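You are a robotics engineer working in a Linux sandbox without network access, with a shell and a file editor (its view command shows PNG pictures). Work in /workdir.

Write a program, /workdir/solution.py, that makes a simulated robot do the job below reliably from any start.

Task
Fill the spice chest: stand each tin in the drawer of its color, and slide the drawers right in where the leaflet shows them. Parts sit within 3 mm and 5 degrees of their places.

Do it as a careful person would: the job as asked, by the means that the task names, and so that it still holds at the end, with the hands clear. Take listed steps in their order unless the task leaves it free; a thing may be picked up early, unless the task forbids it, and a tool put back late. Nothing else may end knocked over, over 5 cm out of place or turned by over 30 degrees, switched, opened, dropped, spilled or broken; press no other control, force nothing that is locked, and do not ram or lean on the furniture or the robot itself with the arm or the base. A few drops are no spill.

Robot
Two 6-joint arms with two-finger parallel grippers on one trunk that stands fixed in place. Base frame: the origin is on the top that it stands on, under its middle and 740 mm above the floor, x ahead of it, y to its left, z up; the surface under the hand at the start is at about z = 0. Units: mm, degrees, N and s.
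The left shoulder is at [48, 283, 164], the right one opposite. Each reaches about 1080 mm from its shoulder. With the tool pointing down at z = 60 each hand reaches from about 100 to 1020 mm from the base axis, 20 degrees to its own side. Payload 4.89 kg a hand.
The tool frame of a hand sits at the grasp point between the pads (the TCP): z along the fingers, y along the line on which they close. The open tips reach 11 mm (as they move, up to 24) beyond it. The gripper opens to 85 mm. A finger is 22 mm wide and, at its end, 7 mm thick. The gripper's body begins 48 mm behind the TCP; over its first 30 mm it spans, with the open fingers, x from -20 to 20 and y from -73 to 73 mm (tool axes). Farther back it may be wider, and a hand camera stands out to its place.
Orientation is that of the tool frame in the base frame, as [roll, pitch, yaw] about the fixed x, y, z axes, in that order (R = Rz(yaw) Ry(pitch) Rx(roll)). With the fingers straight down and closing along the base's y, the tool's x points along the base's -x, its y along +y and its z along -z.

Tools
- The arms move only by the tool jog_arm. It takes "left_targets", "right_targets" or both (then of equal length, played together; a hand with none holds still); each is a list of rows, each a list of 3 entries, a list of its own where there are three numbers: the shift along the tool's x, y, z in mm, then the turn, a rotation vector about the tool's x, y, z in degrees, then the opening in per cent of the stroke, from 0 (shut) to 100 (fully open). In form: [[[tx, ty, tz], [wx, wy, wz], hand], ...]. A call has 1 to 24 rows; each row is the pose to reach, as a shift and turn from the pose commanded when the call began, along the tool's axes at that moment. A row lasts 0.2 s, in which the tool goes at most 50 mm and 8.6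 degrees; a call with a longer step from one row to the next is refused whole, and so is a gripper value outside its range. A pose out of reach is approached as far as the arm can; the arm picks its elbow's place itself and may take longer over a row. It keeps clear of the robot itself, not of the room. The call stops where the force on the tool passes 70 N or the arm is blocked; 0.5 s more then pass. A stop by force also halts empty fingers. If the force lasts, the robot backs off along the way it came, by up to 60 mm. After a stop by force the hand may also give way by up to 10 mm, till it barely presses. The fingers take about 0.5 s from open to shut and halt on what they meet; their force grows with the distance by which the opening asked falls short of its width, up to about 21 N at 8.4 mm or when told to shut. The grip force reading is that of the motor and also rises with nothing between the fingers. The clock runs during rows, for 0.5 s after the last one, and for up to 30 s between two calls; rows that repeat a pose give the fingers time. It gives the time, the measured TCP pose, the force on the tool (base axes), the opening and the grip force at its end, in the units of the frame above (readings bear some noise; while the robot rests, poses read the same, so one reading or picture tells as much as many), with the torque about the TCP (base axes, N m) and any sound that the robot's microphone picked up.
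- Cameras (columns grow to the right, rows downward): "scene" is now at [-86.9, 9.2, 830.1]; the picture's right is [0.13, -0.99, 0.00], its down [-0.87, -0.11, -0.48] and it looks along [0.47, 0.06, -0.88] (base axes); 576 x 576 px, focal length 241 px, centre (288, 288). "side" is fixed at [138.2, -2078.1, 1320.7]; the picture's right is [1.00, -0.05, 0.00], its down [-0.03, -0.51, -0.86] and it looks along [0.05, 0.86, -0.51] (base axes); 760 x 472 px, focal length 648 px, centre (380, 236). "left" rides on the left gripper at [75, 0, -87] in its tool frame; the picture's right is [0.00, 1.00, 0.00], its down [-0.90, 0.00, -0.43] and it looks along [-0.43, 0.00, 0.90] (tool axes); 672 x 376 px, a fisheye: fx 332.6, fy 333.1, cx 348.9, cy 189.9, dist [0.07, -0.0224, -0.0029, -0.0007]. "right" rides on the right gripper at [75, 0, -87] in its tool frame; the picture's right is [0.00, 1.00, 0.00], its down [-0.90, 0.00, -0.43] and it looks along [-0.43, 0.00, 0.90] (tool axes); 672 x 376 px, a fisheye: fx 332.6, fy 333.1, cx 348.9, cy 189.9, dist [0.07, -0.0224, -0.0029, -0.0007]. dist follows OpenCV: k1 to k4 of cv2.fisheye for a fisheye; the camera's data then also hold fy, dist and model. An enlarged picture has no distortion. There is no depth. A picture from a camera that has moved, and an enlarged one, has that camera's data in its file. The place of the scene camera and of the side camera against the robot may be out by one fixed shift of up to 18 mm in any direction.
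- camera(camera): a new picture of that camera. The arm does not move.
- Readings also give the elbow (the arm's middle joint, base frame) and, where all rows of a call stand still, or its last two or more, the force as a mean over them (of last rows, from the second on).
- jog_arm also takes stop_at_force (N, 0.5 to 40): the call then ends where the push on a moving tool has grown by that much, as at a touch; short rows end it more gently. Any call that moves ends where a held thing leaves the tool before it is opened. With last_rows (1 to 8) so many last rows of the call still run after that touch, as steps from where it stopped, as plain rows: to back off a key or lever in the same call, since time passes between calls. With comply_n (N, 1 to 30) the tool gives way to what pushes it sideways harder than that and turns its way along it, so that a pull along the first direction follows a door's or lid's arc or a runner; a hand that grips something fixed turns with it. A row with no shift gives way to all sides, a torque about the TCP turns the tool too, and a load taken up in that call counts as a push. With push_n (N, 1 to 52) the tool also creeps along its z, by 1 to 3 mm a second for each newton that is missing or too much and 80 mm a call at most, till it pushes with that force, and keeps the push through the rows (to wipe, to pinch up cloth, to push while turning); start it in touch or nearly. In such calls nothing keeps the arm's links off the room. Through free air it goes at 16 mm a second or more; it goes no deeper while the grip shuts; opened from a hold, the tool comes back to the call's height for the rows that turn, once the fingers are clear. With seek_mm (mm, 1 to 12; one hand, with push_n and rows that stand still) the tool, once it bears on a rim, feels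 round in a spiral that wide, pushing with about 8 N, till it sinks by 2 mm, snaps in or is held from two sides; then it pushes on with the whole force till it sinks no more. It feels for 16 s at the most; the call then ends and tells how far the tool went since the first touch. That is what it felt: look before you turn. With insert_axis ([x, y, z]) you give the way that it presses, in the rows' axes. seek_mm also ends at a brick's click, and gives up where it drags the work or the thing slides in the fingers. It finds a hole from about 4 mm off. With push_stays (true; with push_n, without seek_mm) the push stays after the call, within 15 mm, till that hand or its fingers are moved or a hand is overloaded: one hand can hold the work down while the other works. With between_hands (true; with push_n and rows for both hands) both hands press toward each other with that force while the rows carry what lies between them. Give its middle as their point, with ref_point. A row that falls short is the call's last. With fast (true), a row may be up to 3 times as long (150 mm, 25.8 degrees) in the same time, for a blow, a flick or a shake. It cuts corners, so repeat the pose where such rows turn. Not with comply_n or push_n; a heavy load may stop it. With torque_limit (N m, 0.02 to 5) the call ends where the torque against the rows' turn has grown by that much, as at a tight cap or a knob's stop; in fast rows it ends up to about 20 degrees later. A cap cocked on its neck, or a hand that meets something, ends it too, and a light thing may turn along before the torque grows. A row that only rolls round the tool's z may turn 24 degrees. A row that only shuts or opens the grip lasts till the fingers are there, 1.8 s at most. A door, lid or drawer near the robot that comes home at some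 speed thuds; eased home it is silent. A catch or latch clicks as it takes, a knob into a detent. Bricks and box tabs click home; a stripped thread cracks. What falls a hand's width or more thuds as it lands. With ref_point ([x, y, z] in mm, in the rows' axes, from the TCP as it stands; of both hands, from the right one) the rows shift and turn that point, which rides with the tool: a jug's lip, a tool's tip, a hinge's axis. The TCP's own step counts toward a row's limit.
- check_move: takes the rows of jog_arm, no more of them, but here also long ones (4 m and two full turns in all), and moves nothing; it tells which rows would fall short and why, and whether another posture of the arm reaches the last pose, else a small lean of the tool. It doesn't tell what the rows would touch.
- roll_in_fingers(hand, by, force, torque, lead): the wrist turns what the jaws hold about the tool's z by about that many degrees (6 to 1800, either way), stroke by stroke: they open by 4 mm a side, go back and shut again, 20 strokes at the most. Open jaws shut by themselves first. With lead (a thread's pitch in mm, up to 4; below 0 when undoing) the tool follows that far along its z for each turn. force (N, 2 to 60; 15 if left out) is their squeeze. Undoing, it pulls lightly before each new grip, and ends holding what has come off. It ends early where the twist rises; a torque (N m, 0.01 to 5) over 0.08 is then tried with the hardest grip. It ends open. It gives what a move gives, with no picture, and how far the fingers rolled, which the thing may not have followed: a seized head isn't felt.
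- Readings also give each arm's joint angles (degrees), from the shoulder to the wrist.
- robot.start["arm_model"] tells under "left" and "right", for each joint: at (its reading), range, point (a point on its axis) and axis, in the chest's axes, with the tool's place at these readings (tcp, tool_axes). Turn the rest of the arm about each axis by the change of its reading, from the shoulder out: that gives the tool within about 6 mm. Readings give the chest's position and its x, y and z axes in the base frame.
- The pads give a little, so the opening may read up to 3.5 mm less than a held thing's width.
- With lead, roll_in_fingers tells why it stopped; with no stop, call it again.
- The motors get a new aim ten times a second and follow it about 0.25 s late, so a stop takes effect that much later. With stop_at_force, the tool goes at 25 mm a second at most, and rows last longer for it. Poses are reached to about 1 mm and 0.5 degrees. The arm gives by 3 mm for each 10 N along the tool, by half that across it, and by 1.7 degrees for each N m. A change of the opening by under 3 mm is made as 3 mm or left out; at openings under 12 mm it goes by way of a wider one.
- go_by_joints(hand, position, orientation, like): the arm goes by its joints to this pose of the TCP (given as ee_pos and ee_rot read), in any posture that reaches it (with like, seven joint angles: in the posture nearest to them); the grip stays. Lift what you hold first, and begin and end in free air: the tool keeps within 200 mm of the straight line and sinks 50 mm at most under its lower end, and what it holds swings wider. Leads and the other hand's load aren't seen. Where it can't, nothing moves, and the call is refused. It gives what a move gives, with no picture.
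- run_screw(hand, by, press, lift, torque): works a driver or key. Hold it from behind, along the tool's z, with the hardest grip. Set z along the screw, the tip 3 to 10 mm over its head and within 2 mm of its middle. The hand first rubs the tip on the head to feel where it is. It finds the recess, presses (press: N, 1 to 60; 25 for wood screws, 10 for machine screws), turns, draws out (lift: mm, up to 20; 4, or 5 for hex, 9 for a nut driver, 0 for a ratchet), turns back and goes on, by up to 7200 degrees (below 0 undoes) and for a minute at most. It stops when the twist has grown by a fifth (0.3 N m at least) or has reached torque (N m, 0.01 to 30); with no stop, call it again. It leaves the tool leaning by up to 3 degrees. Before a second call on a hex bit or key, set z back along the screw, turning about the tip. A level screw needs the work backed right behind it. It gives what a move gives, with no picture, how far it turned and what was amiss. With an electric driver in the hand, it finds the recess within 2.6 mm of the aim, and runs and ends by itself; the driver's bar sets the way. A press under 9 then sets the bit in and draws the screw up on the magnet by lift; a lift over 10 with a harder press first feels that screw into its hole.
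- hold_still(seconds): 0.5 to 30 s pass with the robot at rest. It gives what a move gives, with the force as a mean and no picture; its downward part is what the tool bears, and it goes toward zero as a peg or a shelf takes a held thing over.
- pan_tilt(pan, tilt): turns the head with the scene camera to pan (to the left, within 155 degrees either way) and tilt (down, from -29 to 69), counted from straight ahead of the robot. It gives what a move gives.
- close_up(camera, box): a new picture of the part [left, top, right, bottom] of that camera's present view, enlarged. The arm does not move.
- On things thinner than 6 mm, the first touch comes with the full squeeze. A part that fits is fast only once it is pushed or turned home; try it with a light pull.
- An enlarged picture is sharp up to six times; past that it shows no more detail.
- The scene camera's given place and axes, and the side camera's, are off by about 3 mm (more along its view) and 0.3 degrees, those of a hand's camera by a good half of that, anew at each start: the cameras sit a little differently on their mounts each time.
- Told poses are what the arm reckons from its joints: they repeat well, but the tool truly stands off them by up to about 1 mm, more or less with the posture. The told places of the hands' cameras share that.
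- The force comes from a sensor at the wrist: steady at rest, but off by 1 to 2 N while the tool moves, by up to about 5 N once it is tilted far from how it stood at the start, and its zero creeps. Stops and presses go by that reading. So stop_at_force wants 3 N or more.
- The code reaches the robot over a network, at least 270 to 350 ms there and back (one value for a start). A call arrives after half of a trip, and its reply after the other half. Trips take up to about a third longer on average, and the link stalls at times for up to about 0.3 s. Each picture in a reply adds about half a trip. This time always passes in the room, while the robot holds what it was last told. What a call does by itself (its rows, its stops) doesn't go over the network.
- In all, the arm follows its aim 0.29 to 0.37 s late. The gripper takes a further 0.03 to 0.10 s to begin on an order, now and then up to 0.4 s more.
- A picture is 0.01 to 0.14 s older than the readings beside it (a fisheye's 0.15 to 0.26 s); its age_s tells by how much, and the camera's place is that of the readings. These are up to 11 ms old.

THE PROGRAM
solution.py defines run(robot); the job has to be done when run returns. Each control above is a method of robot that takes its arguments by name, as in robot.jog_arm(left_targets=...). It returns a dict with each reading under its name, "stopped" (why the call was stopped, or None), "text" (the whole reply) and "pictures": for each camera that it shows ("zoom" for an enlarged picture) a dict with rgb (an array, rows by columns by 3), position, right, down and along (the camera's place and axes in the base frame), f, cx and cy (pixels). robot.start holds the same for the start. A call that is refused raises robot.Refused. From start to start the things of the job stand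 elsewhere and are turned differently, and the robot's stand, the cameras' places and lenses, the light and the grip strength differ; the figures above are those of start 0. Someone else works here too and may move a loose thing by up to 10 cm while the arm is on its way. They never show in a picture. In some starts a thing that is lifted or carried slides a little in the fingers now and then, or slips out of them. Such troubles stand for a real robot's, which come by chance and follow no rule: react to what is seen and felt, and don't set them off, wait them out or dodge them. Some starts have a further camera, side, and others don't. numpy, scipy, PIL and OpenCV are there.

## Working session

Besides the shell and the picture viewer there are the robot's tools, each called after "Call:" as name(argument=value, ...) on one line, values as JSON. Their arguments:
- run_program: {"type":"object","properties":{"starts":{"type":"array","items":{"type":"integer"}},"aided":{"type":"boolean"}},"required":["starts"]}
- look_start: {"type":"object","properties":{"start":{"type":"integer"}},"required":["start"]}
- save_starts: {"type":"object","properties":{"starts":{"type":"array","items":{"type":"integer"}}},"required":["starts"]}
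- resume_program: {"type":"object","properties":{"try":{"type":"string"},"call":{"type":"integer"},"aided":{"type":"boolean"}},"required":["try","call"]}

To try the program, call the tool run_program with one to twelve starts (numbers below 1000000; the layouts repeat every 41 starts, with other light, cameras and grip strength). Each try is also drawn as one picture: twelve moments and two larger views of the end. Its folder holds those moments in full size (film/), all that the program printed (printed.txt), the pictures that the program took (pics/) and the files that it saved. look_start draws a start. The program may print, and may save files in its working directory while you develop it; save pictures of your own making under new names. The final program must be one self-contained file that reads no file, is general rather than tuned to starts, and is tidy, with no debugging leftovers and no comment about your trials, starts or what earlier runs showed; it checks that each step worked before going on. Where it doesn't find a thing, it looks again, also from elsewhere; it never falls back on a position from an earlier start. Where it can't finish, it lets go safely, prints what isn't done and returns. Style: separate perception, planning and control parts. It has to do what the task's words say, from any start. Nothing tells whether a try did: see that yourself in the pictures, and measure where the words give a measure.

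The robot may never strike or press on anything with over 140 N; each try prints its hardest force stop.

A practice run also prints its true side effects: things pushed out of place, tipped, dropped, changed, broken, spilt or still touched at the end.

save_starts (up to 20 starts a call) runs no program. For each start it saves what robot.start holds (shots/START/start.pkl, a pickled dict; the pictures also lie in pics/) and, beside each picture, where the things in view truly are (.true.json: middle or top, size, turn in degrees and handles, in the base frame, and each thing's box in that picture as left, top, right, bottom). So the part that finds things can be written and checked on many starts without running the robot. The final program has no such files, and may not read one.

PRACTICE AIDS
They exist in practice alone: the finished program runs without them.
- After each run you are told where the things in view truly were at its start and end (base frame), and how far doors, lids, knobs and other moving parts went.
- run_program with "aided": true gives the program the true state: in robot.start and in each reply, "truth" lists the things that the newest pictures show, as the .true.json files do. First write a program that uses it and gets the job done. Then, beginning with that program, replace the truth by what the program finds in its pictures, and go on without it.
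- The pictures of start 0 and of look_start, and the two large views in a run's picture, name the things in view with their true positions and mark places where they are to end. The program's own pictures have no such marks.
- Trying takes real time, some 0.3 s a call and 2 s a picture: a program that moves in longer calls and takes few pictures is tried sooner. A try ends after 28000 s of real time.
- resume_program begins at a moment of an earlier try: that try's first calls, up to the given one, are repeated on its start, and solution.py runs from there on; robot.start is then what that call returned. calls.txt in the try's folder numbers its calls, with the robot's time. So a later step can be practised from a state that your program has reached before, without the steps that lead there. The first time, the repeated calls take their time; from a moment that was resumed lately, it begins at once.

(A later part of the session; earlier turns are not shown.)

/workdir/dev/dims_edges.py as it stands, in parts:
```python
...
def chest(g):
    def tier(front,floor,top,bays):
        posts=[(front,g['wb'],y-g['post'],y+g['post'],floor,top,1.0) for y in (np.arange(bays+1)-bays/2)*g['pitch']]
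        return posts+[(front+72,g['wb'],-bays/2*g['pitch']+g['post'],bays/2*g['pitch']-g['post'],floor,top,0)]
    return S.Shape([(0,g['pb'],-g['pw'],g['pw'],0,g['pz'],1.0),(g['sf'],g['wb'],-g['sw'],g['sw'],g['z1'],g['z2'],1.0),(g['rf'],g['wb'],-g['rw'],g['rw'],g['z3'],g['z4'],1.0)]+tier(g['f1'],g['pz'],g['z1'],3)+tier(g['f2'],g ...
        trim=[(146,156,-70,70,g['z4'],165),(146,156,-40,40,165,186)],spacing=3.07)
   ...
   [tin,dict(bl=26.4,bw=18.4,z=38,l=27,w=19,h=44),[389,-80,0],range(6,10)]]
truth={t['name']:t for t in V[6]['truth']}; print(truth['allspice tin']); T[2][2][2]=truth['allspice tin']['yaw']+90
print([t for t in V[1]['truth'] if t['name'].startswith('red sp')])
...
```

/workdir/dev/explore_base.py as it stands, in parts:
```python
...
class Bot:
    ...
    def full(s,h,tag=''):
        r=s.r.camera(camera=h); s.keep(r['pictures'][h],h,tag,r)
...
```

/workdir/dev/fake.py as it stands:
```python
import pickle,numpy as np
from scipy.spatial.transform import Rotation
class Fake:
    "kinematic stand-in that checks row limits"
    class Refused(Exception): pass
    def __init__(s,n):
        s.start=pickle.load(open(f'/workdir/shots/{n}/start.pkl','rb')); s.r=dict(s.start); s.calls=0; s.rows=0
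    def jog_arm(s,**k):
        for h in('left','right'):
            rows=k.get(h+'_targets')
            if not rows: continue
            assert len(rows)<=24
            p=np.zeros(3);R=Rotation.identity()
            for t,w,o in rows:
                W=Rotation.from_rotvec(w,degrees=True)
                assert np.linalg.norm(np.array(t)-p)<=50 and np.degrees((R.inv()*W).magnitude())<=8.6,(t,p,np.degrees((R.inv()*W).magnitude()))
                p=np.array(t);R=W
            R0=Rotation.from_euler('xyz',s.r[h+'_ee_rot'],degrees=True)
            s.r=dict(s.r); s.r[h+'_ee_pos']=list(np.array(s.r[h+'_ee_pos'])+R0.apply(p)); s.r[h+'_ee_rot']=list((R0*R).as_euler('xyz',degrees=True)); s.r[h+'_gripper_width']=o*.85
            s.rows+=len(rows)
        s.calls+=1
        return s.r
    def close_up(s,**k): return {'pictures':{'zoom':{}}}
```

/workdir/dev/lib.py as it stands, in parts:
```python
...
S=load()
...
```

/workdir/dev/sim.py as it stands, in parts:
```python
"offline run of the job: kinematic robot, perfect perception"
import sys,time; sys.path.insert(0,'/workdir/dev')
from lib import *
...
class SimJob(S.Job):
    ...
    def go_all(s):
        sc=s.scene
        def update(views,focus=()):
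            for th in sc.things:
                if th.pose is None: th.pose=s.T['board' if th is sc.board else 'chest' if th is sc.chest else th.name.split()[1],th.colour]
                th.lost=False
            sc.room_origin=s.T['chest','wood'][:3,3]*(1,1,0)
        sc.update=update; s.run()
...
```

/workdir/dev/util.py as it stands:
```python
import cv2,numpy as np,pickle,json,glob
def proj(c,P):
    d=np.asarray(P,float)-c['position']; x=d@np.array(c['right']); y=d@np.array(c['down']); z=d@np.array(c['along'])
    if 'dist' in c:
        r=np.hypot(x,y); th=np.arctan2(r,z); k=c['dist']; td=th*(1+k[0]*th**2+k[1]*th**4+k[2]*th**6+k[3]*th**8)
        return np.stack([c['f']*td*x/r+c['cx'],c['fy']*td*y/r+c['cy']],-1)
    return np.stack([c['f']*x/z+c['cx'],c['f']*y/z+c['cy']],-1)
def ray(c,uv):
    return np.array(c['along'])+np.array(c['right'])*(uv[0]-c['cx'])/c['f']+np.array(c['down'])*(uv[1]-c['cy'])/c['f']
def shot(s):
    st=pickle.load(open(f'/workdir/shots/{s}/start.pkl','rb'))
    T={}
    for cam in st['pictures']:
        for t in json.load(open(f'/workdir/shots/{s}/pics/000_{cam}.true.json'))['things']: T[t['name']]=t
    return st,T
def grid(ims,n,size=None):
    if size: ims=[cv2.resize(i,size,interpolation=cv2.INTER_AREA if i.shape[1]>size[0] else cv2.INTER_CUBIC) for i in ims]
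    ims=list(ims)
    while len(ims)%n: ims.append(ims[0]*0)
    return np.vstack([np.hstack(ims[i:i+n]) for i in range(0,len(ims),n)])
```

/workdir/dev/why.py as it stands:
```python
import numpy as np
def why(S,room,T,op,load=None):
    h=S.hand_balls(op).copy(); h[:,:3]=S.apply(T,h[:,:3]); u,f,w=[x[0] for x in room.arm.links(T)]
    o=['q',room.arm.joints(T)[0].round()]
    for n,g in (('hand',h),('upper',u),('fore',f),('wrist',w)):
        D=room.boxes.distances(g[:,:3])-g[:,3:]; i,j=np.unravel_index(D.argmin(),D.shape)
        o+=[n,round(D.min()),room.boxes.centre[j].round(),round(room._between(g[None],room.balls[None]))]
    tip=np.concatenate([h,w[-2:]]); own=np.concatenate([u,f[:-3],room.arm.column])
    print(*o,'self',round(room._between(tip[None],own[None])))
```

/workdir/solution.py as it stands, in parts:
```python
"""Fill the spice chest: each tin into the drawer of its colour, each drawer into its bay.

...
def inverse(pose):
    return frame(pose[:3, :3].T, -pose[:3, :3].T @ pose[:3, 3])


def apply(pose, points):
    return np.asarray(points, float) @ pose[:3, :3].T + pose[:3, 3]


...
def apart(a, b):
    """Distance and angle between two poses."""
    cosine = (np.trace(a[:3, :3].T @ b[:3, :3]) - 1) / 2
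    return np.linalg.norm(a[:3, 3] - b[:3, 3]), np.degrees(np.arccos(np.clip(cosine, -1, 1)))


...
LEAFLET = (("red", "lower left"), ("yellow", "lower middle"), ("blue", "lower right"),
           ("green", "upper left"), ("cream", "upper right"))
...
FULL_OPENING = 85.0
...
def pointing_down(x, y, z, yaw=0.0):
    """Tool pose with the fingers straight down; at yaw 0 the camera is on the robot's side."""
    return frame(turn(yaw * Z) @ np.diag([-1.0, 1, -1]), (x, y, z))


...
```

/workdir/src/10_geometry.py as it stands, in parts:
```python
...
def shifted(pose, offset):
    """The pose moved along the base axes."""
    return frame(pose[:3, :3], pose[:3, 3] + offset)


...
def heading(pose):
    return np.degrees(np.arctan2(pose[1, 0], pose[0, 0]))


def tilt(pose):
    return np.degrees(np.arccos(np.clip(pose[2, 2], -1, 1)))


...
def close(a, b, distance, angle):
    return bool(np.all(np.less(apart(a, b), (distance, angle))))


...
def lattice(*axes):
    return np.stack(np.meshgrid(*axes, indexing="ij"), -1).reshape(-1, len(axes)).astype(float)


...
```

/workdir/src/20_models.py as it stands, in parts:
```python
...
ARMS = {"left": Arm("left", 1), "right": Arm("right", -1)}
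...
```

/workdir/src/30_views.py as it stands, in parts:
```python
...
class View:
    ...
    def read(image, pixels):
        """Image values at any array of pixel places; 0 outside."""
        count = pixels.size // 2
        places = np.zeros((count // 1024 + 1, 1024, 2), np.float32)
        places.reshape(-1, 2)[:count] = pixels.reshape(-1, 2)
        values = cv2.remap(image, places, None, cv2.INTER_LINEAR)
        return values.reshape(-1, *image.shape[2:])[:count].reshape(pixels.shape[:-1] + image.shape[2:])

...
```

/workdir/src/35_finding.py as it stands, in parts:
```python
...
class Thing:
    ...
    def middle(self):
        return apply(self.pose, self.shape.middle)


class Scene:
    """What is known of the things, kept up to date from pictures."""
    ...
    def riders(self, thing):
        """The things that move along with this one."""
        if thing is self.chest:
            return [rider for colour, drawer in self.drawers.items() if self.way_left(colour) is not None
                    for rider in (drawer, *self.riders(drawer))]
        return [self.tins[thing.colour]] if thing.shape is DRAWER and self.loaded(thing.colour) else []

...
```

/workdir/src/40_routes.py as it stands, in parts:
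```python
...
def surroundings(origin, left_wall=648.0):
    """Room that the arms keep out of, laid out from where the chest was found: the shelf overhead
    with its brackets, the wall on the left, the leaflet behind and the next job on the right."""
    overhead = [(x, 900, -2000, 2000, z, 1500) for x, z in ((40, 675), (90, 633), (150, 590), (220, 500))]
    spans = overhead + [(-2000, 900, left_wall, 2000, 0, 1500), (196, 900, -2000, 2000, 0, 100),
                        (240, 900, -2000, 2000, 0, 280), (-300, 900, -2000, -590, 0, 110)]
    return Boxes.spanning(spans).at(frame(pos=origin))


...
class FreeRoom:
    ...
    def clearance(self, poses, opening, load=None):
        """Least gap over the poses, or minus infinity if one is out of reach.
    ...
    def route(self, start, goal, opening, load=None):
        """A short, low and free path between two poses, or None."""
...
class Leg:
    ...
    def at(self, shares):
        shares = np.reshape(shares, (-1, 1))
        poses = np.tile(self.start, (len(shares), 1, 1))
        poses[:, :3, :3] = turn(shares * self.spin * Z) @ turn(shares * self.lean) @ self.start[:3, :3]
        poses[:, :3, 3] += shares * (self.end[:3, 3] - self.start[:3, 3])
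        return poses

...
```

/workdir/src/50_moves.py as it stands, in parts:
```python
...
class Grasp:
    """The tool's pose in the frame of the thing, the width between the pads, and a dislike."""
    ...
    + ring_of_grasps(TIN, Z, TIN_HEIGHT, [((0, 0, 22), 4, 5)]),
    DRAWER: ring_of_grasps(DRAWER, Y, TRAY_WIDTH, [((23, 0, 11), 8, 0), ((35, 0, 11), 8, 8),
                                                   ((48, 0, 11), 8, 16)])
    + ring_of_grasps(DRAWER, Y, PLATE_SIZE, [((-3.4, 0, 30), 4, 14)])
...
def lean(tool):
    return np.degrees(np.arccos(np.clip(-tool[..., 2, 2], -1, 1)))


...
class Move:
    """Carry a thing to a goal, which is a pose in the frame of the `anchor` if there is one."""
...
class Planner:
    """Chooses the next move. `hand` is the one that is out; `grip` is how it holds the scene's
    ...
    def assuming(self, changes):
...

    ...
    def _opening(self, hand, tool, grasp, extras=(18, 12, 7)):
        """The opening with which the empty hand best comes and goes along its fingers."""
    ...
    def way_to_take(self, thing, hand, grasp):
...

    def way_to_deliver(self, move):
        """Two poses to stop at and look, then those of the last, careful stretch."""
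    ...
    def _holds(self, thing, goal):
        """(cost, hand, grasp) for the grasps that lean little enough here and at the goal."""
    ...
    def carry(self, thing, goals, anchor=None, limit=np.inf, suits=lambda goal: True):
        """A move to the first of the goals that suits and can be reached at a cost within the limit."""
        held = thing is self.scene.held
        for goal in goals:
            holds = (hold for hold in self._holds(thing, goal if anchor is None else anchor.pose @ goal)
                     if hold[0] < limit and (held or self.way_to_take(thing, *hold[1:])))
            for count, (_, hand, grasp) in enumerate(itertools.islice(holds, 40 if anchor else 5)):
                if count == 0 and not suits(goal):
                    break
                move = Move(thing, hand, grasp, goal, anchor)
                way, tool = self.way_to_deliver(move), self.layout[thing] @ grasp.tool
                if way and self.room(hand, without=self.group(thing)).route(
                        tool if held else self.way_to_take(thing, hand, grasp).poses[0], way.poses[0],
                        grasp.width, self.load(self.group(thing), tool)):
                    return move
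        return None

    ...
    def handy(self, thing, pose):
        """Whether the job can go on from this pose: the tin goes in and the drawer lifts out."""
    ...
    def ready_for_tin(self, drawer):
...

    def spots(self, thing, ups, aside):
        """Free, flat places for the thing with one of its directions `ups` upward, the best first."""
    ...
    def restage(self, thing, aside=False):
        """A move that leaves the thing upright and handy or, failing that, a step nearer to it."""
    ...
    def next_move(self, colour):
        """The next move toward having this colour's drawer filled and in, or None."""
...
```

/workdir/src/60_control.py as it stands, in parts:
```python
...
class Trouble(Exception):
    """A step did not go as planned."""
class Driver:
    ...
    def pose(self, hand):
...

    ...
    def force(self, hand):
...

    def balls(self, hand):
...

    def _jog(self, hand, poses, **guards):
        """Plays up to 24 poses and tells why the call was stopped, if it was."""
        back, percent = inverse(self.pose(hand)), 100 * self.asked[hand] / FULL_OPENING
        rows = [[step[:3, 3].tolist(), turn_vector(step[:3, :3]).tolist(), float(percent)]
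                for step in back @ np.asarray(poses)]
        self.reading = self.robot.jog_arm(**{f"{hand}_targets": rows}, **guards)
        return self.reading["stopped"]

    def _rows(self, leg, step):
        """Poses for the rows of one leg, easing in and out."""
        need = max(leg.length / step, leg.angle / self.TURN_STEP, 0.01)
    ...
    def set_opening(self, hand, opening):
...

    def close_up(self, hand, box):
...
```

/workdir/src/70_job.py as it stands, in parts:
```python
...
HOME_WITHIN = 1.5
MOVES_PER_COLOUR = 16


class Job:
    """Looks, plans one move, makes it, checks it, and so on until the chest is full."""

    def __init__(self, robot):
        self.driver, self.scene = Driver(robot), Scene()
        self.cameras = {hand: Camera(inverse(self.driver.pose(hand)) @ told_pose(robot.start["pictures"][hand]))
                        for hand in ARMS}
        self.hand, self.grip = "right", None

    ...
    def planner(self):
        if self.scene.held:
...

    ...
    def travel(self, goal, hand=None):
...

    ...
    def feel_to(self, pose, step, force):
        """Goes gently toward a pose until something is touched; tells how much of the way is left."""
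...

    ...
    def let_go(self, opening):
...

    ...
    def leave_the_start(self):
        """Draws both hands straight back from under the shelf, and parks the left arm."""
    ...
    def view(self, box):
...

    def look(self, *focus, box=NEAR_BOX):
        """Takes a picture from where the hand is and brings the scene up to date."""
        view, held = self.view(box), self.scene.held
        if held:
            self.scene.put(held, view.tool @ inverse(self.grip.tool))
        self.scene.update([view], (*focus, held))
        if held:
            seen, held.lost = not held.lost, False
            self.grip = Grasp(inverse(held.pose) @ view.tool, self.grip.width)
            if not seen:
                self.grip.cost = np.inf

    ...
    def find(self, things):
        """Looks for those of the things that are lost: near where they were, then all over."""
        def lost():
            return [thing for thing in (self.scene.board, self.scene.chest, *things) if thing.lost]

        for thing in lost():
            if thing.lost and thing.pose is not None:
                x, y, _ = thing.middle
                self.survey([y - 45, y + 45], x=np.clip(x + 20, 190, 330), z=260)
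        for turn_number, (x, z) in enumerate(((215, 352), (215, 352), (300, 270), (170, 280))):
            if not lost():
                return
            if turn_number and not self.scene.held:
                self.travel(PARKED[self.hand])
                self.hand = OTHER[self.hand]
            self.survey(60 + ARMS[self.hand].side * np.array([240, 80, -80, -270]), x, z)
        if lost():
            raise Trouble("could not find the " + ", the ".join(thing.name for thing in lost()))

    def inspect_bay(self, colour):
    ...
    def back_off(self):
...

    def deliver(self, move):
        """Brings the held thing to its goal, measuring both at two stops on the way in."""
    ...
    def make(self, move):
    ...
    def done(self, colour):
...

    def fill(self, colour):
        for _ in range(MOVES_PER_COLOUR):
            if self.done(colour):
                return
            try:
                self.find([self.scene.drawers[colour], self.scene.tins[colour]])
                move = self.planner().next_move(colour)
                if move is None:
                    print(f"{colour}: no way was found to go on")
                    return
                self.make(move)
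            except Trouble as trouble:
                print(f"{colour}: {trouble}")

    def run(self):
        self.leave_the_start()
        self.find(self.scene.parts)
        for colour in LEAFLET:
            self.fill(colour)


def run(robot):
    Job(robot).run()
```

Call:
look_start(start=20)

```text
time_s: 0.0
left_ee_pos: [182.2, 653.9, 370.0]
left_ee_rot: [-180.0, 0.0, 180.0]
left_ft_force: [0.0, 0.0, 0.0]
left_torque: [0.0, 0.0, 0.0]
left_gripper_width: 85.3
left_finger_force: 0.1
left_joint angles: [-92.9, -36.1, 0.0, 110.6, 74.5, 90.0, -92.9]
left_elbow: [80.1, 169.9, 507.0]
right_ee_pos: [560.5, -35.2, 331.9]
right_ee_rot: [180.0, 0.0, 180.0]
right_ft_force: [0.0, 0.0, 0.0]
right_torque: [0.0, 0.0, 0.0]
right_gripper_width: 85.3
right_finger_force: 0.1
right_joint angles: [25.3, 17.1, 0.0, 72.3, 89.5, 90.0, 25.3]
right_elbow: [170.0, -359.9, 570.0]
chest position: [0.0, -0.1, 163.9]
chest axes: [[1.0, 0.0, 0.0], [0.0, 1.0, 0.0], [0.0, 0.0, 1.0]]
pictures: runs/009_start20/pics/000_scene.png, runs/009_start20/pics/000_right.png, runs/009_start20/pics/000_left.png, runs/009_start20/pics/000_side.png
```

View /workdir/runs/009_start20/pics/000_scene.png

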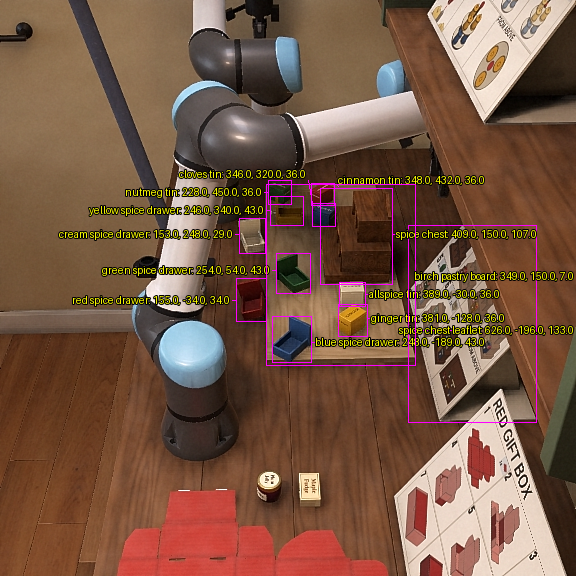

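View /workdir/runs/009_start20/pics/000_side.png

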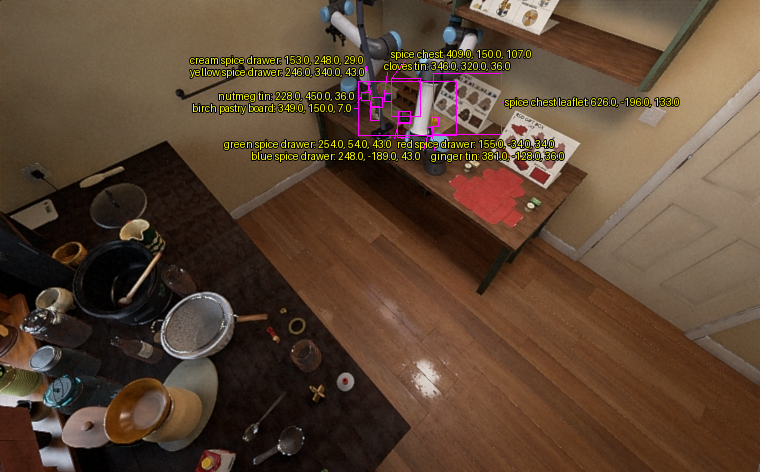

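```bash
cd /workdir; sed -i 's/(-300, 900, -2000, -590, 0, 110)/(-300, 900, -2000, -590, 0, 72)/' src/40_routes.py
cat > dev/top.py <<'E'
"top-down sketch of a scene"
from lib import *
BGR={'red':(40,40,220),'yellow':(0,210,230),'blue':(220,100,30),'green':(40,170,40),'cream':(190,220,235),'wood':(40,70,120),'board':(140,170,190)}
def top(scene,k=.8):
    im=np.full((int(560*k),int(1100*k),3),70,np.uint8)
    P=lambda p:np.round(np.stack([(600-p[...,1])*k,(540-p[...,0])*k],-1)).astype(np.int32)
    for th in scene.things:
        if th.pose is None: continue
        B=th.shape.boxes.at(th.pose)
        for c,a,h in zip(B.centre,B.axes,B.half):
            o=cv2.convexHull(P(c+(h*S.lattice(*[(-1,1)]*3))@a.T)); cv2.fillConvexPoly(im,o,BGR[th.colour]); cv2.polylines(im,[o],True,(0,0,0))
        if th in scene.parts and S.tilt(th.pose)>2: cv2.putText(im,str(round(S.tilt(th.pose))),tuple(P(th.middle)),0,.45,(255,255,255))
    for a in S.ARMS.values(): cv2.circle(im,tuple(P(a.base)),int(79*k),(200,200,200),1)
    cv2.rectangle(im,tuple(P(np.array([50,50,0]))),tuple(P(np.array([-50,-50,0]))),(200,200,200),1)
    return im
E
cat > dev/d2.py <<'E'
import sys; sys.path.insert(0,'/workdir/dev')
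from sim import *
from top import top
S.MOVES_PER_COLOUR=5
ims=[]
for n in map(int,sys.argv[1:]):
    j=SimJob(n); fill=j.fill
    def f(c):
        fill(c)
        if not j.done(c): raise KeyboardInterrupt(c)
    j.fill=f
    try: j.go_all(); print(n,'OK')
    except KeyboardInterrupt as e:
        c=e.args[0]; print(n,c,j.hand,j.scene.drawers[c].middle.round(),j.scene.tins[c].middle.round(),j.log[-4:])
        im=top(j.scene,.62); cv2.putText(im,f'{n} {c}',(5,20),0,.6,(255,255,255)); ims.append(im)
        pickle.dump(({t.name:t.pose for t in j.scene.things},c,j.hand),open(f'/tmp/state{n}.pkl','wb'))
if ims: cv2.imwrite('/tmp/top.png',grid(ims,2))
E
python3 dev/d2.py 20 23 34 38 1 3 16 29 37
```

```text
20 OK
23 OK
34 OK
38 OK
green: no way was found to go on
1 green left [149.  10.  37.] [261. 360.  36.] ['stage:bdL', 'seat:btL', 'ins:bdL', 'Pl']
blue: no way was found to go on
3 blue left [ 217. -397.   39.] [375. 196.  36.] ['Pl', 'seat:ytL', 'ins:ydL', 'Pl']
cream: no way was found to go on
16 cream right [155. 108.  39.] [ 389. -180.   36.] ['stage:gdR', 'seat:gtR', 'ins:gdR', 'Pr']
29 blue right [ 174. -211.   39.] [344. 262.  36.] ['stage:gdR', 'stage:gdR', 'stage:gdR', 'stage:gdR']
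blue: no way was found to go on
37 blue right [ 250. -296.   39.] [341. 263.  36.] ['seat:ytR', 'ins:ydR', 'Pr', 'stage:gdR']
```

View /tmp/top.png

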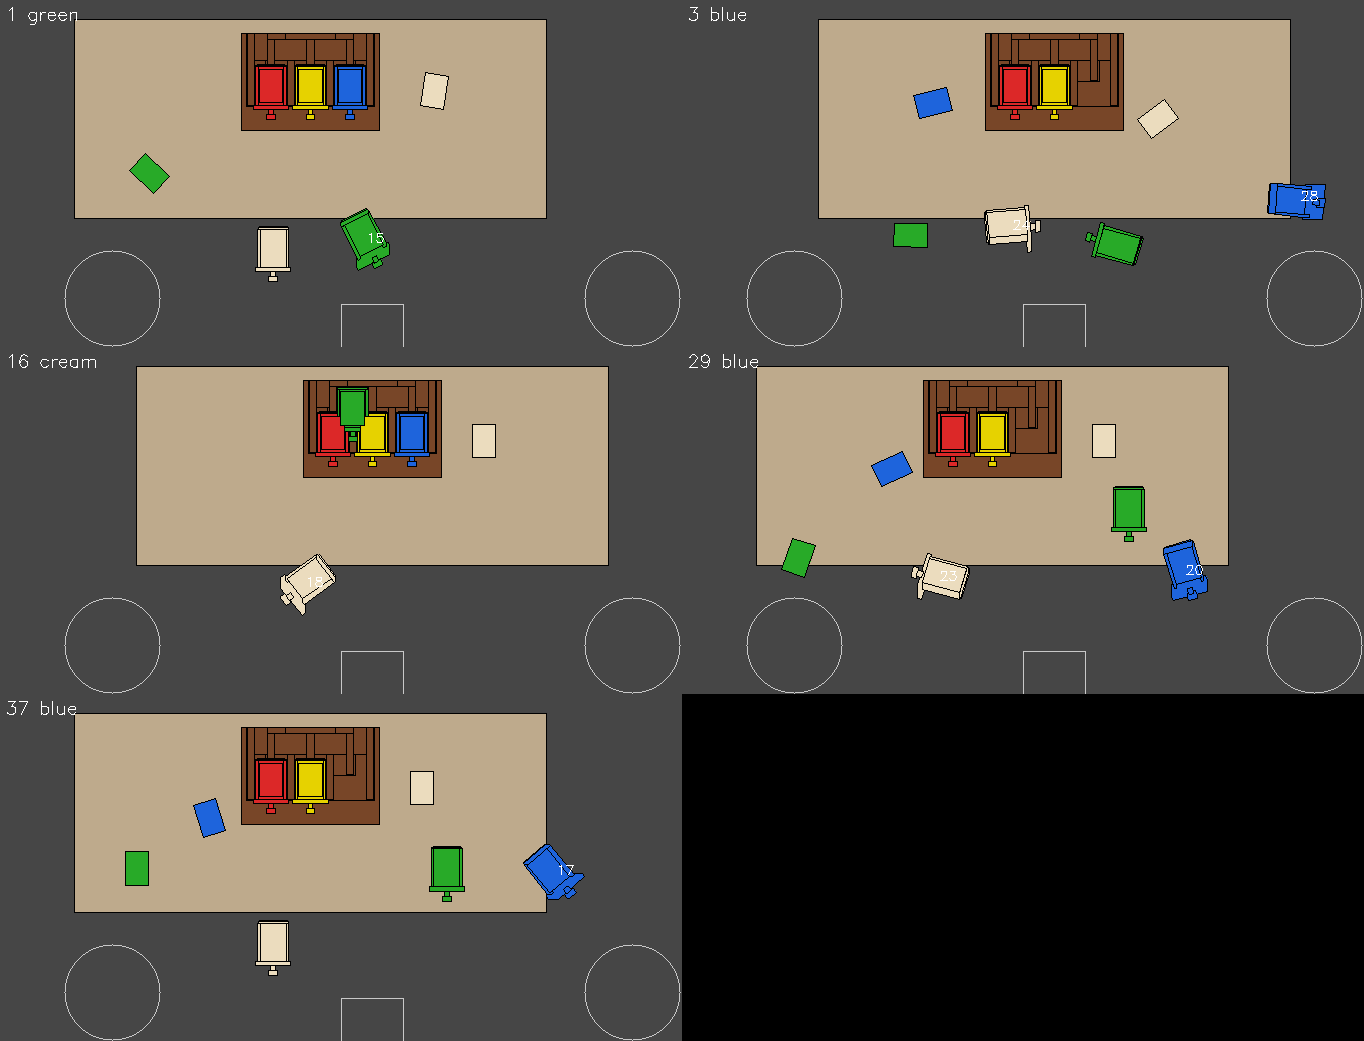

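```bash
cd /workdir; cat > dev/d4.py <<'E'
import sys; sys.path.insert(0,'/workdir/dev')
from sim import *
from collections import Counter
def state(n):
    P,c,h=pickle.load(open(f'/tmp/state{n}.pkl','rb')); sc=S.Scene()
    for t in sc.things: t.pose=P[t.name]; t.lost=False
    sc.room_origin=sc.chest.pose[:3,3]*(1,1,0)
    return sc,c,h
if __name__=='__main__':
  for n in map(int,sys.argv[1:]):
    sc,c,h=state(n); pl=S.Planner(sc,h); d=sc.drawers[c]; C=Counter()
    for hand in S.ARMS:
        room=pl.room(hand,[d])
        for g in S.GRASPS[S.DRAWER]:
            tool=d.pose@g.tool
            if S.lean(tool)>S.STEEPEST_LEAN: continue
            cl=room.clearance(tool,g.width)
            if cl==-np.inf: k='reach'
            elif cl<1: k='clear'
            elif pl._opening(hand,tool,g) is None: k='open'
            elif pl.way_to_take(d,hand,g) is None: k='lift'
            else: k='ok'
            C[hand,k]+=1
            if k in('lift',) and C[hand,k]==1:
                load=pl.load([d],tool,2.5); print([round(room.clearance(S.shifted(tool,(6+r)*S.Z),g.width,load),1) for r in (0,20,45,70)])
            if k in ('clear','reach') and C[hand,k]==1 and n in (3,29,37): print(hand,k,end=' '); why(S,room,tool,round(g.width))
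    print(n,dict(C))
E
python3 dev/d4.py 1 16 3 29 37
```

```text
1 {('left', 'clear'): 24, ('left', 'open'): 5, ('left', 'ok'): 32, ('left', 'reach'): 5, ('right', 'clear'): 29, ('right', 'open'): 5, ('right', 'ok'): 30, ('right', 'reach'): 2}
16 {('left', 'reach'): 14, ('left', 'ok'): 39, ('left', 'clear'): 5, ('left', 'open'): 10, ('right', 'clear'): 19, ('right', 'open'): 2, ('right', 'ok'): 47}
left reach Traceback (most recent call last):
  File "/workdir/dev/d4.py", line 26, in <module>
    if k in ('clear','reach') and C[hand,k]==1 and n in (3,29,37): print(hand,k,end=' '); why(S,room,tool,round(g.width))
                                                                                          ~~~^^^^^^^^^^^^^^^^^^^^^^^^^^^^
  File "/workdir/dev/why.py", line 7, in why
    o+=[n,round(D.min()),room.boxes.centre[j].round(),round(room._between(g[None],room.balls[None]))]
          ~~~~~^^^^^^^^^
ValueError: cannot convert float NaN to integer
```

```bash
cd /workdir; sed -i 's/^def why(S,room,T,op,load=None):/def why(S,room,T,op,load=None):\n    if np.isnan(room.arm.joints(T)).any(): return print("nan")/' dev/why.py; python3 dev/d4.py 3 29 37; cat > dev/d5.py <<'E'
from d4 import *
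for n in (1,16):
    sc,c,h=state(n); pl=S.Planner(sc,h); d=sc.drawers[c]
    print(n, pl.ready_for_tin(d))
    k=0
    for p in pl.spots(d,[S.Z],False):
        k+=1
        if k<4: print(p[:3,3].round(),round(S.heading(p)),pl.handy(d,p))
    print(k)
    for hold in pl._holds(d,p)[:400]:
        w=pl.way_to_take(d,*hold[1:])
        if w:
            m=S.Move(d,hold[1],hold[2],next(pl.spots(d,[S.Z],False)))
            wd=pl.way_to_deliver(m); room=pl.room(m.hand,[d]); load=pl.load([d],d.pose@m.grasp.tool)
            print(round(hold[0]),hold[1],bool(wd),wd and bool(room.route(w.poses[0],wd.poses[0],m.grasp.width,load)),room.clearance(w.poses[0],m.grasp.width,load)); k+=1
            if k%6==0: break
E
cd dev; python3 d5.py
```

```text
left reach nan
left clear q [ 66.  47.  75. 136.  80. 154.] hand 1 [349.   0.   7.] 35 upper 163 [161. 232.  41.] 73 fore 116 [448.   0. 160.] 64 wrist 108 [448.   0. 160.] 104 self 135
right reach q [ -82.  -35.  160.   83.   84. -170.] hand 3 [349.   0.   7.] 347 upper 87 [349.   0.   7.] 217 fore 172 [  631. -1295.    36.] 122 wrist 91 [  631. -1295.    36.] 427 self -47
right clear q [ 22.  -4. 155. 124. 130. -54.] hand 1 [349.   0.   7.] 224 upper 148 [349.   0.   7.] 187 fore 185 [349.   0.   7.] 222 wrist 122 [ 349. -167.   55.] 204 self 48
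[np.float64(8.4), np.float64(17.8), np.float64(-4.0), np.float64(-22.9)]
3 {('left', 'reach'): 34, ('left', 'open'): 2, ('left', 'ok'): 30, ('left', 'clear'): 6, ('right', 'reach'): 49, ('right', 'ok'): 8, ('right', 'clear'): 9, ('right', 'open'): 4, ('right', 'lift'): 2}
left clear q [ 61.  30. 102. 135.  78.  76.] hand 0 [349. 100.   7.] 126 upper 126 [201. 413.  55.] 134 fore 118 [448. 100. 160.] 125 wrist 111 [448. 100. 160.] 147 self 136
left reach q [ 78.  31. 119. 186. 108. 172.] hand 41 [349. 100.   7.] 55 upper 131 [201. 413.  55.] 102 fore 51 [-22.   0.  92.] 49 wrist 31 [-22.   0.  92.] -46 self 107
right reach q [ 50.  10. 173. 210. 113.  28.] hand 3 [349. 100.   7.] 126 upper 59 [  631. -1195.    36.] 211 fore 103 [  631. -1195.    36.] 202 wrist 99 [  631. -1195.    36.] 159 self -9
right clear q [ 29. -14. 149. 124.  93.  15.] hand 0 [349. 100.   7.] 148 upper 69 [  631. -1195.    36.] 193 fore 213 [  631. -1195.    36.] 251 wrist 162 [ 246. -120.   42.] 196 self 80
29 {('left', 'ok'): 41, ('left', 'clear'): 17, ('left', 'reach'): 7, ('left', 'open'): 1, ('right', 'reach'): 31, ('right', 'ok'): 22, ('right', 'clear'): 11, ('right', 'open'): 2}
left clear q [ 49.  45.  85. 117.  41. -90.] hand 0 [349. 100.   7.] 128 upper 163 [349. 100.   7.] 144 fore 29 [482. 100. 173.] 163 wrist 21 [482. 100. 173.] 261 self 141
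left reach q [  75.   43.  101.  186.  114. -171.] hand 38 [349. 100.   7.] 54 upper 172 [349. 100.   7.] 50 fore 47 [ 226. -120.   42.] 41 wrist 45 [ 226. -120.   42.] 51 self 107
right reach q [-53. -79. 165.  72.  65. -94.] hand 6 [349. 100.   7.] 268 upper 58 [  631. -1195.    36.] -43 fore 77 [-22.   0.  92.] -52 wrist 139 [  631. -1195.    36.] 288 self -47
right clear q [ 14.  14. 129.  94. 102. 153.] hand 0 [349. 100.   7.] 260 upper 73 [  631. -1195.    36.] 182 fore 125 [901. 100. 140.] 256 wrist 75 [879. 100.  50.] 316 self 140
37 {('left', 'ok'): 56, ('left', 'clear'): 4, ('left', 'open'): 5, ('left', 'reach'): 3, ('right', 'reach'): 32, ('right', 'ok'): 31, ('right', 'clear'): 5}
1 False
[230. 100.  14.] 0 True
[230.  80.  14.] 0 True
[231.  39.  14.] 90 True
1941
7 left False None 21.968399364508663
14 left False None 21.968399364508663
14 left False None 21.968399364508663
16 False
[231.  41.  14.] -90 True
[231.  61.  14.] -90 True
[231.  21.  14.] -90 True
2020
9 right False None 30.0
9 right False None 30.0
```

```bash
cd /workdir/dev; cat > d5.py <<'E'
from d4 import *
for n in (1,16):
    sc,c,h=state(n); pl=S.Planner(sc,h); d=sc.drawers[c]
    goal=next(pl.spots(d,[S.Z],False)); k=0
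    for hold in pl._holds(d,goal):
        w=pl.way_to_take(d,*hold[1:]); g=hold[2]
        if w:
            there=pl.assuming({d:goal}); tool=goal@g.tool; room=there.room(hold[1],[d])
            print(round(hold[0]),hold[1],g.width,g.cost,round(S.lean(tool)),g.tool[:3,3].round(),room.clearance(tool,g.width),there._opening(hold[1],tool,g)); k+=1
            if k==8: break
E
python3 d5.py
```

```text
7 left 49.8 0 15 [26.  0. 24.] -6.612948823584732 None
14 left 49.8 0 30 [30.  0. 22.] -0.6978662222264531 67.8
14 left 49.8 0 30 [30.  0. 22.] -23.697668746177033 None
15 left 49.8 8 15 [38.  0. 24.] 0.7358007509445685 67.8
15 left 49.8 8 15 [38.  0. 24.] -9.35061030017367 None
21 left 49.8 16 0 [48.  0. 24.] 2.6372515593131127 67.8
21 left 57.0 14 15 [ 1.  0. 45.] 23.563521812890762 75.0
22 right 49.8 0 15 [26.  0. 24.] -6.612948823584732 None
9 right 49.8 0 15 [26.  0. 24.] 0.7358007509445685 67.8
9 right 49.8 0 15 [26.  0. 24.] 0.7358007509445685 67.8
16 right 49.8 0 30 [30.  0. 22.] -0.6978662222264531 67.8
16 right 49.8 0 30 [30.  0. 22.] -0.6978662222264531 67.8
17 right 49.8 8 15 [38.  0. 24.] 0.7358007509445685 67.8
17 right 49.8 8 15 [38.  0. 24.] 0.7358007509445685 67.8
20 right 6.8 12 15 [-3.  4. 58.] 30.0 24.8
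20 right 6.8 12 15 [-3.  4. 58.] 30.0 24.8
```

```bash
cd /workdir; python3 - <<'E'
p='src/50_moves.py'; s=open(p).read()
s=s.replace('''[((23, 0, 11), 8, 0), ((35, 0, 11), 8, 8),
                                                   ((48, 0, 11), 8, 16)])''','''[((23, 0, 11), 8, 0), ((23, 0, 11), 3, 5),
                                                   ((35, 0, 11), 8, 8), ((35, 0, 11), 3, 12),
                                                   ((48, 0, 11), 8, 16)])''')
s=s.replace("40 if anchor else 5","40 if anchor else 16")
open(p,'w').write(s)
E
(timeout 550 python3 dev/sim.py $(seq 0 2 40) > /tmp/a.txt 2>&1 &  timeout 550 python3 dev/sim.py $(seq 1 2 40) > /tmp/b.txt 2>&1; wait); cat /tmp/a.txt /tmp/b.txt | sed 's/stage://g; s/calls.*pics//'
```

```text
0 OK 6 s  67 bdL gdL cdR
2 OK 10 s  74 ydR cdR rdR seat:rtR(w38,c9,l0) bdR(w50,c12,l15) gdR
4 OK 7 s  70 rdR gdR(w50,c5,l15) gtR(w54,c5,l15) cdR
6 OK 6 s  70 cdR ydR gdR bdR(w7,c12,l0)
8 OK 5 s  66 cdR rdR gdR(w7,c12,l0)
10 OK 6 s  66 cdR rdR(w50,c5,l15) gdR
12 OK 8 s  66 bdR(w50,c5,l15) gdR(w7,c12,l0) seat:gtR(w38,c1,l15) cdR(w50,c5,l15)
14 OK 5 s  62 ins:bdR(w57,c14,l0) gdR cdR(w50,c5,l0)
16 OK 5 s  66 ydR ins:bdR(w57,c14,l0) gdR cdR(w50,c5,l15)
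18 OK 9 s  75 rdR(w50,c5,l15) ydL(w50,c5,l0) bdL(w7,c16,l30) gdL cdL
20 OK 6 s  70 rdR(w50,c5,l15) seat:rtR(w38,c9,l0) gdR bdR cdR(w7,c12,l0)
22 OK 7 s  74 rdR gdR ydR bdR cdR
24 OK 6 s  67 cdR gdR bdR(w50,c5,l30) seat:btR(w38,c1,l15) seat:gtL(w38,c1,l15)
26 OK 7 s  66 bdR(w7,c12,l0) gdR(w7,c12,l0) cdR
28 OK 7 s  70 cdR ydR bdR(w50,c8,l0) gdR
30 OK 6 s  70 rdR gdR bdR cdR
32 OK 6 s  66 bdR gdR(w7,c12,l15) cdR
34 OK 6 s  66 rdR ydR bdR seat:gtR(w38,c9,l0)
36 OK 7 s  66 ydR(w50,c5,l0) gdR cdR(w7,c12,l0)
38 OK 7 s  74 cdR rdR(w7,c12,l0) seat:rtR(w38,c1,l15) gdR ydR bdR(w7,c12,l0)
40 OK 8 s  75 cdR rdR gdR ydR(w50,c8,l0) bdL seat:btL(w38,c9,l15) seat:ctR(w38,c9,l15)
1 OK 8 s  75 cdR rdR ydR(w7,c12,l0) bdL gdL(w50,c5,l15) seat:gtL(w38,c9,l0)
3 OK 9 s  71 rdL bdL(w50,c5,l30) gdL(w50,c5,l0) seat:gtL(w38,c1,l15) cdL
5 OK 6 s  70 cdR gdR ydR bdR
7 OK 7 s  67 rdR ydR(w7,c12,l0) gdR seat:gtL(w38,c1,l15)
9 OK 6 s  71 rdR ydR gdL(w7,c12,l0) cdR seat:ctR(w38,c9,l0)
11 OK 7 s  66 cdR seat:rtR(w38,c1,l15) ins:bdR(w57,c14,l0) gdR ctR(w54,c5,l0)
13 OK 7 s  71 ydR gdR bdR(w7,c12,l0) seat:btR(w38,c9,l30) cdR
15 OK 9 s  70 cdR rdR seat:rtR(w38,c1,l15) bdR(w50,c5,l15) gdR(w7,c12,l0)
17 OK 7 s  75 rdR ydR bdL gdL(w7,c12,l0) cdR
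19 OK 5 s  62 gdR cdR
21 OK 8 s  70 cdR ydR(w7,c12,l15) bdR(w50,c5,l15) gdR
23 OK 6 s  70 cdR rdR(w50,c8,l0) seat:rtR(w38,c1,l15) bdR gdR seat:gtR(w38,c1,l15)
25 OK 7 s  71 cdR rdR gdR bdR(w50,c5,l30) seat:gtR(w38,c9,l0)
27 OK 8 s  71 cdL rdL(w50,c5,l0) seat:ytL(w38,c1,l15) bdL(w50,c5,l15) gdL
29 OK 6 s  70 rdR gdR bdR(w50,c5,l15) cdR
31 OK 9 s  75 cdR rdR ydR seat:btR(w38,c1,l15) gdL(w50,c12,l15) gtL(w54,c5,l45)
33 OK 8 s  70 cdR ydR gdR bdR(w7,c12,l0)
35 OK 7 s  75 ydR gdR bdL gtR(w54,c5,l45) cdR
37 OK 7 s  70 cdR ydR(w7,c12,l0) gdR bdR(w50,c5,l15)
39 OK 6 s  74 rdR(w50,c5,l0) gdR ydR bdR(w7,c12,l0) cdR
```

```bash
cd /workdir; ls runs/008_start0 runs/008_start0/pics | head -40; head -20 runs/008_start0/calls.txt | cut -c1-200; cat runs/008_start0/pics/*zoom.json | head -c 600; echo; head -c 900 shots/0/pics/000_right.true.json; df -h /workdir | tail -1
```

```text
runs/008_start0:
calls.txt
film
film.png
pics
printed.txt
solution.py
views.pkl

runs/008_start0/pics:
000_left.json
000_left.png
000_right.json
000_right.png
000_scene.json
000_scene.png
000_side.json
000_side.png
006_zoom.json
006_zoom.png
009_zoom.json
009_zoom.png
011_zoom.json
011_zoom.png
015_zoom.json
015_zoom.png
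018_zoom.json
018_zoom.png
020_zoom.json
020_zoom.png
1 2.9 s jog_arm
2 4.7 s jog_arm
3 8.6 s jog_arm
4 12.6 s jog_arm
5 12.9 s close_up
6 15.6 s jog_arm
7 16.0 s close_up
8 18.7 s jog_arm
9 19.0 s close_up
10 22.9 s jog_arm
11 26.7 s jog_arm
12 27.0 s close_up
13 29.7 s jog_arm
14 30.0 s close_up
15 32.8 s jog_arm
16 33.1 s close_up
{"position": [140.0, 299.0, 438.4], "right": [0.0018, 1.0, 0.0005], "down": [0.9028, -0.0018, 0.4301], "along": [0.4301, -0.0004, -0.9028], "f": 384.1, "cx": 335.7, "cy": 437.3, "age_s": 0.178}{"position": [140.1, 69.0, 440.3], "right": [0.0022, 1.0, 0.0011], "down": [0.9027, -0.0025, 0.4302], "along": [0.4302, 0.0001, -0.9027], "f": 384.1, "cx": 335.7, "cy": 437.3, "age_s": 0.193}{"position": [140.4, -169.2, 440.4], "right": [0.0018, 1.0, -0.005], "down": [0.9027, 0.0005, 0.4303], "along": [0.4303, -0.0053, -0.9027], "f": 384.1, "cx": 335.7, "cy": 437.3, "age_s": 0.187}{"position": [140.1, 19
{"time_s": 0.0, "things": [{"name": "red spice drawer", "centre": [283.0, -184.0, 43.0], "size": [57.0, 89.0, 57.0], "yaw": -65.0, "tilt": 0, "foot_top_z": [14.0, 71.0], "box": [270, 0, 341, 75]}, {"name": "cinnamon tin", "centre": [327.0, 325.0, 36.0], "size": [38.0, 54.0, 44.0], "yaw": 95.0, "tilt": 0, "foot_top_z": [14.0, 58.0], "box": [609, 71, 653, 116]}, {"name": "yellow spice drawer", "centre": [142.0, 270.0, 29.0], "size": [57.0, 89.0, 57.0], "yaw": 131.0, "tilt": 0, "foot_top_z": [0.0, 57.0], "box": [573, -69, 656, 16]}, {"name": "ginger tin", "centre": [414.0, -224.0, 36.0], "size": [38.0, 54.0, 44.0], "yaw": 178.0, "tilt": 0, "foot_top_z": [14.0, 58.0], "box": [259, 117, 304, 154]}, {"name": "blue spice drawer", "centre": [155.0, -270.0, 36.0], "size": [57.0, 89.0, 57.0], "yaw": 152.0, "tilt": 19, "foot_top_z": [-1.0, 73.0], "box": [194, -85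, 276, -16]}, {"name": "cloves tin",/dev/vda        252G  1.9G   80G   3% /
```

```bash
cd /workdir; python3 - <<'E'
p='src/70_job.py'; s=open(p).read()
s=s.replace('''        if held:
            seen, held.lost = not held.lost, False
            self.grip = Grasp(inverse(held.pose) @ view.tool, self.grip.width)
            if not seen:
                self.grip.cost = np.inf
''','''        if held:
            held.lost = False
            self.grip = Grasp(inverse(held.pose) @ view.tool, self.grip.width)
''')
i=s.index('    def fill(self, colour):')
s=s[:i]+'''    def fill(self, colour):
        """Makes moves until the drawer of this colour is filled and in, or none is left to try."""
        for _ in range(MOVES_PER_COLOUR):
            if self.done(colour):
                return
            wanted = [self.scene.drawers[colour], self.scene.tins[colour]]
            try:
                move = self.find(wanted) and self.planner().next_move(colour)
                if not move:
                    print(f"{colour}: no way was found to go on")
                    return
                self.make(move)
            except Trouble as trouble:
                print(f"{colour}: {trouble}")

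    def set_down(self):
        """Puts down what the hand holds: in a free place or, failing that, right where it is."""
        try:
            move = self.scene.held and self.planner().restage(self.scene.held, aside=True)
            if move:
                self.deliver(move)
        except Trouble as trouble:
            print(trouble)
        if self.scene.held:
            self.feel_to(shifted(self.tool, -self.tool[2, 3] * Z), step=5, force=5)
            self.let_go(self.grip.width + 10)
            self.back_off()

    def check_chest(self):
        """Takes the hand clear of the chest and looks over all drawers that are in."""
        self.driver.set_opening(self.hand, FULL_OPENING)
        self.travel(self.scene.chest.pose @ pointing_down(-20, 0, 190))
        self.look(*self.scene.riders(self.scene.chest))

    def run(self):
        self.leave_the_start()
        self.find(self.scene.parts)
        if self.scene.chest.lost:
            raise Trouble("the chest was not found")
        for _ in range(ROUNDS):
            for colour in LEAFLET:
                self.fill(colour)
                self.set_down()
            self.check_chest()
            if all(map(self.done, LEAFLET)):
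                return


def run(robot):
    job = Job(robot)
    try:
        job.run()
    except Trouble as trouble:
        print(f"Gave up: {trouble}")
    open_steps = [colour for colour in LEAFLET if not job.done(colour)]
    print(f"Not done: {', '.join(open_steps)}." if open_steps else "All five drawers are filled and in.")
'''
s=s.replace('''MOVES_PER_COLOUR = 16
''','''MOVES_PER_COLOUR, ROUNDS = 16, 2
''')
s=s.replace('''        """Looks for those of the things that are lost: near where they were, then all over."""
''','''        """Looks for lost things near where they were, then all over; tells whether all are found."""
''')
s=s.replace('''            if not lost():
                return
''','''            if not lost():
                break
''')
s=s.replace('''        if lost():
            raise Trouble("could not find the " + ", the ".join(thing.name for thing in lost()))
''','''        for thing in lost():
            print(f"The {thing.name} was not found.")
        return not lost()
''')
open(p,'w').write(s)
p='src/60_control.py'; s=open(p).read()
s=s.replace('''        self.reading = self.robot.jog_arm(**{f"{hand}_targets": rows}, **guards)
''','''        try:
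            self.reading = self.robot.jog_arm(**{f"{hand}_targets": rows}, **guards)
        except self.robot.Refused as refusal:
            return f"the call was refused ({refusal})"
''')
open(p,'w').write(s)
E
cat > dev/hook.py <<'E'


# ---- dev hook ----
import pickle as _pk, time as _tm, traceback as _tb
_L = open("log.txt", "w", buffering=1); _U = []; _st = {"n": 0, "truth": {}, "job": None, "calls": 0}
_NAMES = {"cinnamon tin": "red tin", "ginger tin": "yellow tin", "cloves tin": "blue tin", "nutmeg tin": "green tin",
          "allspice tin": "cream tin", "spice chest": "chest"}
def _log(*a): print(f"[{_st['calls']}|{_st['job'].driver.reading.get('time_s', 0):.0f}]", *a, file=_L)
def _r(v, k=1): return np.round(np.asarray(v, float), k).tolist()
_print = print
def print(*a, **k):
    _print(*a, **k)
    if not k: _log("PRINT", *a)
def _wrap(cls, name):
    def deco(f):
        old = getattr(cls, name); setattr(cls, name, lambda self, *a, **k: f(old, self, *a, **k))
    return deco
@_wrap(Job, "__init__")
def _(old, self, robot): old(self, robot); _st["job"] = self
@_wrap(Driver, "close_up")
def _(old, self, hand, box):
    r = self.robot.close_up(camera=hand, box=[int(v) for v in box]); _st["calls"] += 1
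    t = r.get("truth") or []
    if isinstance(t, dict): t = t.get("things", [])
    for x in t: _st["truth"][_NAMES.get(x["name"], x["name"].replace(" spice", ""))] = x
    return r["pictures"]["zoom"]
@_wrap(Driver, "_jog")
def _(old, self, hand, poses, **g):
    s = old(self, hand, poses, **g); _st["calls"] += 1
    p = self.pose(hand); e = (p - poses[-1])[:3, 3]
    _log("   jog", hand[0], len(poses), _r(p[:3, 3]), "err", _r(e), round(float(apart(p, poses[-1])[1]), 1), "op", self.reading[hand + "_gripper_width"],
         "F", _r(self.force(hand)), g or "", ("STOP " + str(s)[:90]) if s else "")
    return s
@_wrap(View, "__init__")
def _(old, self, picture, camera, balls):
    old(self, picture, camera, balls)
    self.rec = dict(k=_st["n"], pic={k: v for k, v in picture.items() if k != "rgb"}, balls=balls.astype(np.float32)); _st["n"] += 1
def _state(sc): return {t.name: (t.pose, t.lost) for t in sc.things}
@_wrap(Scene, "update")
def _(old, self, views, focus=()):
    before, t0, c = _state(self), _tm.process_time(), views[0].camera
    rec = dict(views=[v.rec for v in views], cam=(c.mount, c.offset, c.board_tone), before=before, held=self.held and self.held.name,
               origin=self.room_origin, focus=[f.name for f in focus if f], truth=dict(_st["truth"]), call=_st["calls"])
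    _st["q"] = {}
    old(self, views, focus)
    rec["after"] = _state(self); _U.append(rec); _pk.dump(_U, open("updates.pkl", "wb"))
    _log(f"LOOK #{len(_U) - 1} {_tm.process_time() - t0:.1f}s held={rec['held']}")
    for t in self.things[1:]:
        b = before[t.name]; x = _st["truth"].get(t.name); s = ""
        if t.pose is not None and x:
            dy = (heading(t.pose) - x["yaw"] - 90 + 90) % 180 - 90
            s = f"err {_r(t.middle - x['centre'])} yaw {dy:.1f} tilt {tilt(t.pose):.1f}/{x['tilt']}"
        moved = t.pose is not None and b[0] is not None and not close(t.pose, b[0], 0.01, 0.01)
        if t in focus or t.lost != b[1] or t.lost or (moved and not close(t.pose, b[0], 3, 3)):
            d = f"d {_r(t.middle - apply(b[0], t.shape.middle))} {apart(t.pose, b[0])[1]:.1f}" if moved else ""
            _log("     ", t.name, "LOST" if t.lost else "", f"q{_st['q'].get(t.name, -1):.2f}", "" if t.pose is None else _r(t.middle, 0), d, s)
    _st["truth"] = {}
@_wrap(Scene, "_follow")
def _(old, self, part, *a, **k):
    q = old(self, part, *a, **k); _st["q"][part.name] = q; return q
@_wrap(Job, "make")
def _(old, self, m):
    if isinstance(m, Push): _log("MOVE push", m.thing.name, m.hand)
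    else: _log("MOVE", m.thing.name, m.hand, "->", m.anchor.name if m.anchor else _r(m.goal[:3, 3], 0), f"w{m.grasp.width} c{m.grasp.cost} lean {lean(m.target @ m.grasp.tool):.0f}")
    return old(self, m)
E
cat > build.sh <<'E'
#!/bin/bash
cd /workdir; cat src/*.py > solution.py
[ "$1" = final ] || cat dev/hook.py >> solution.py
python3 -c "import ast;ast.parse(open('solution.py').read())" && wc -l solution.py
E
chmod +x build.sh; ./build.sh; python3 dev/sim.py 0 19
```

```text
2083 solution.py
0 OK 5 s calls 241 pics 68 stage:bdL stage:gdL stage:cdR
19 OK 4 s calls 219 pics 63 stage:gdR stage:cdR
```

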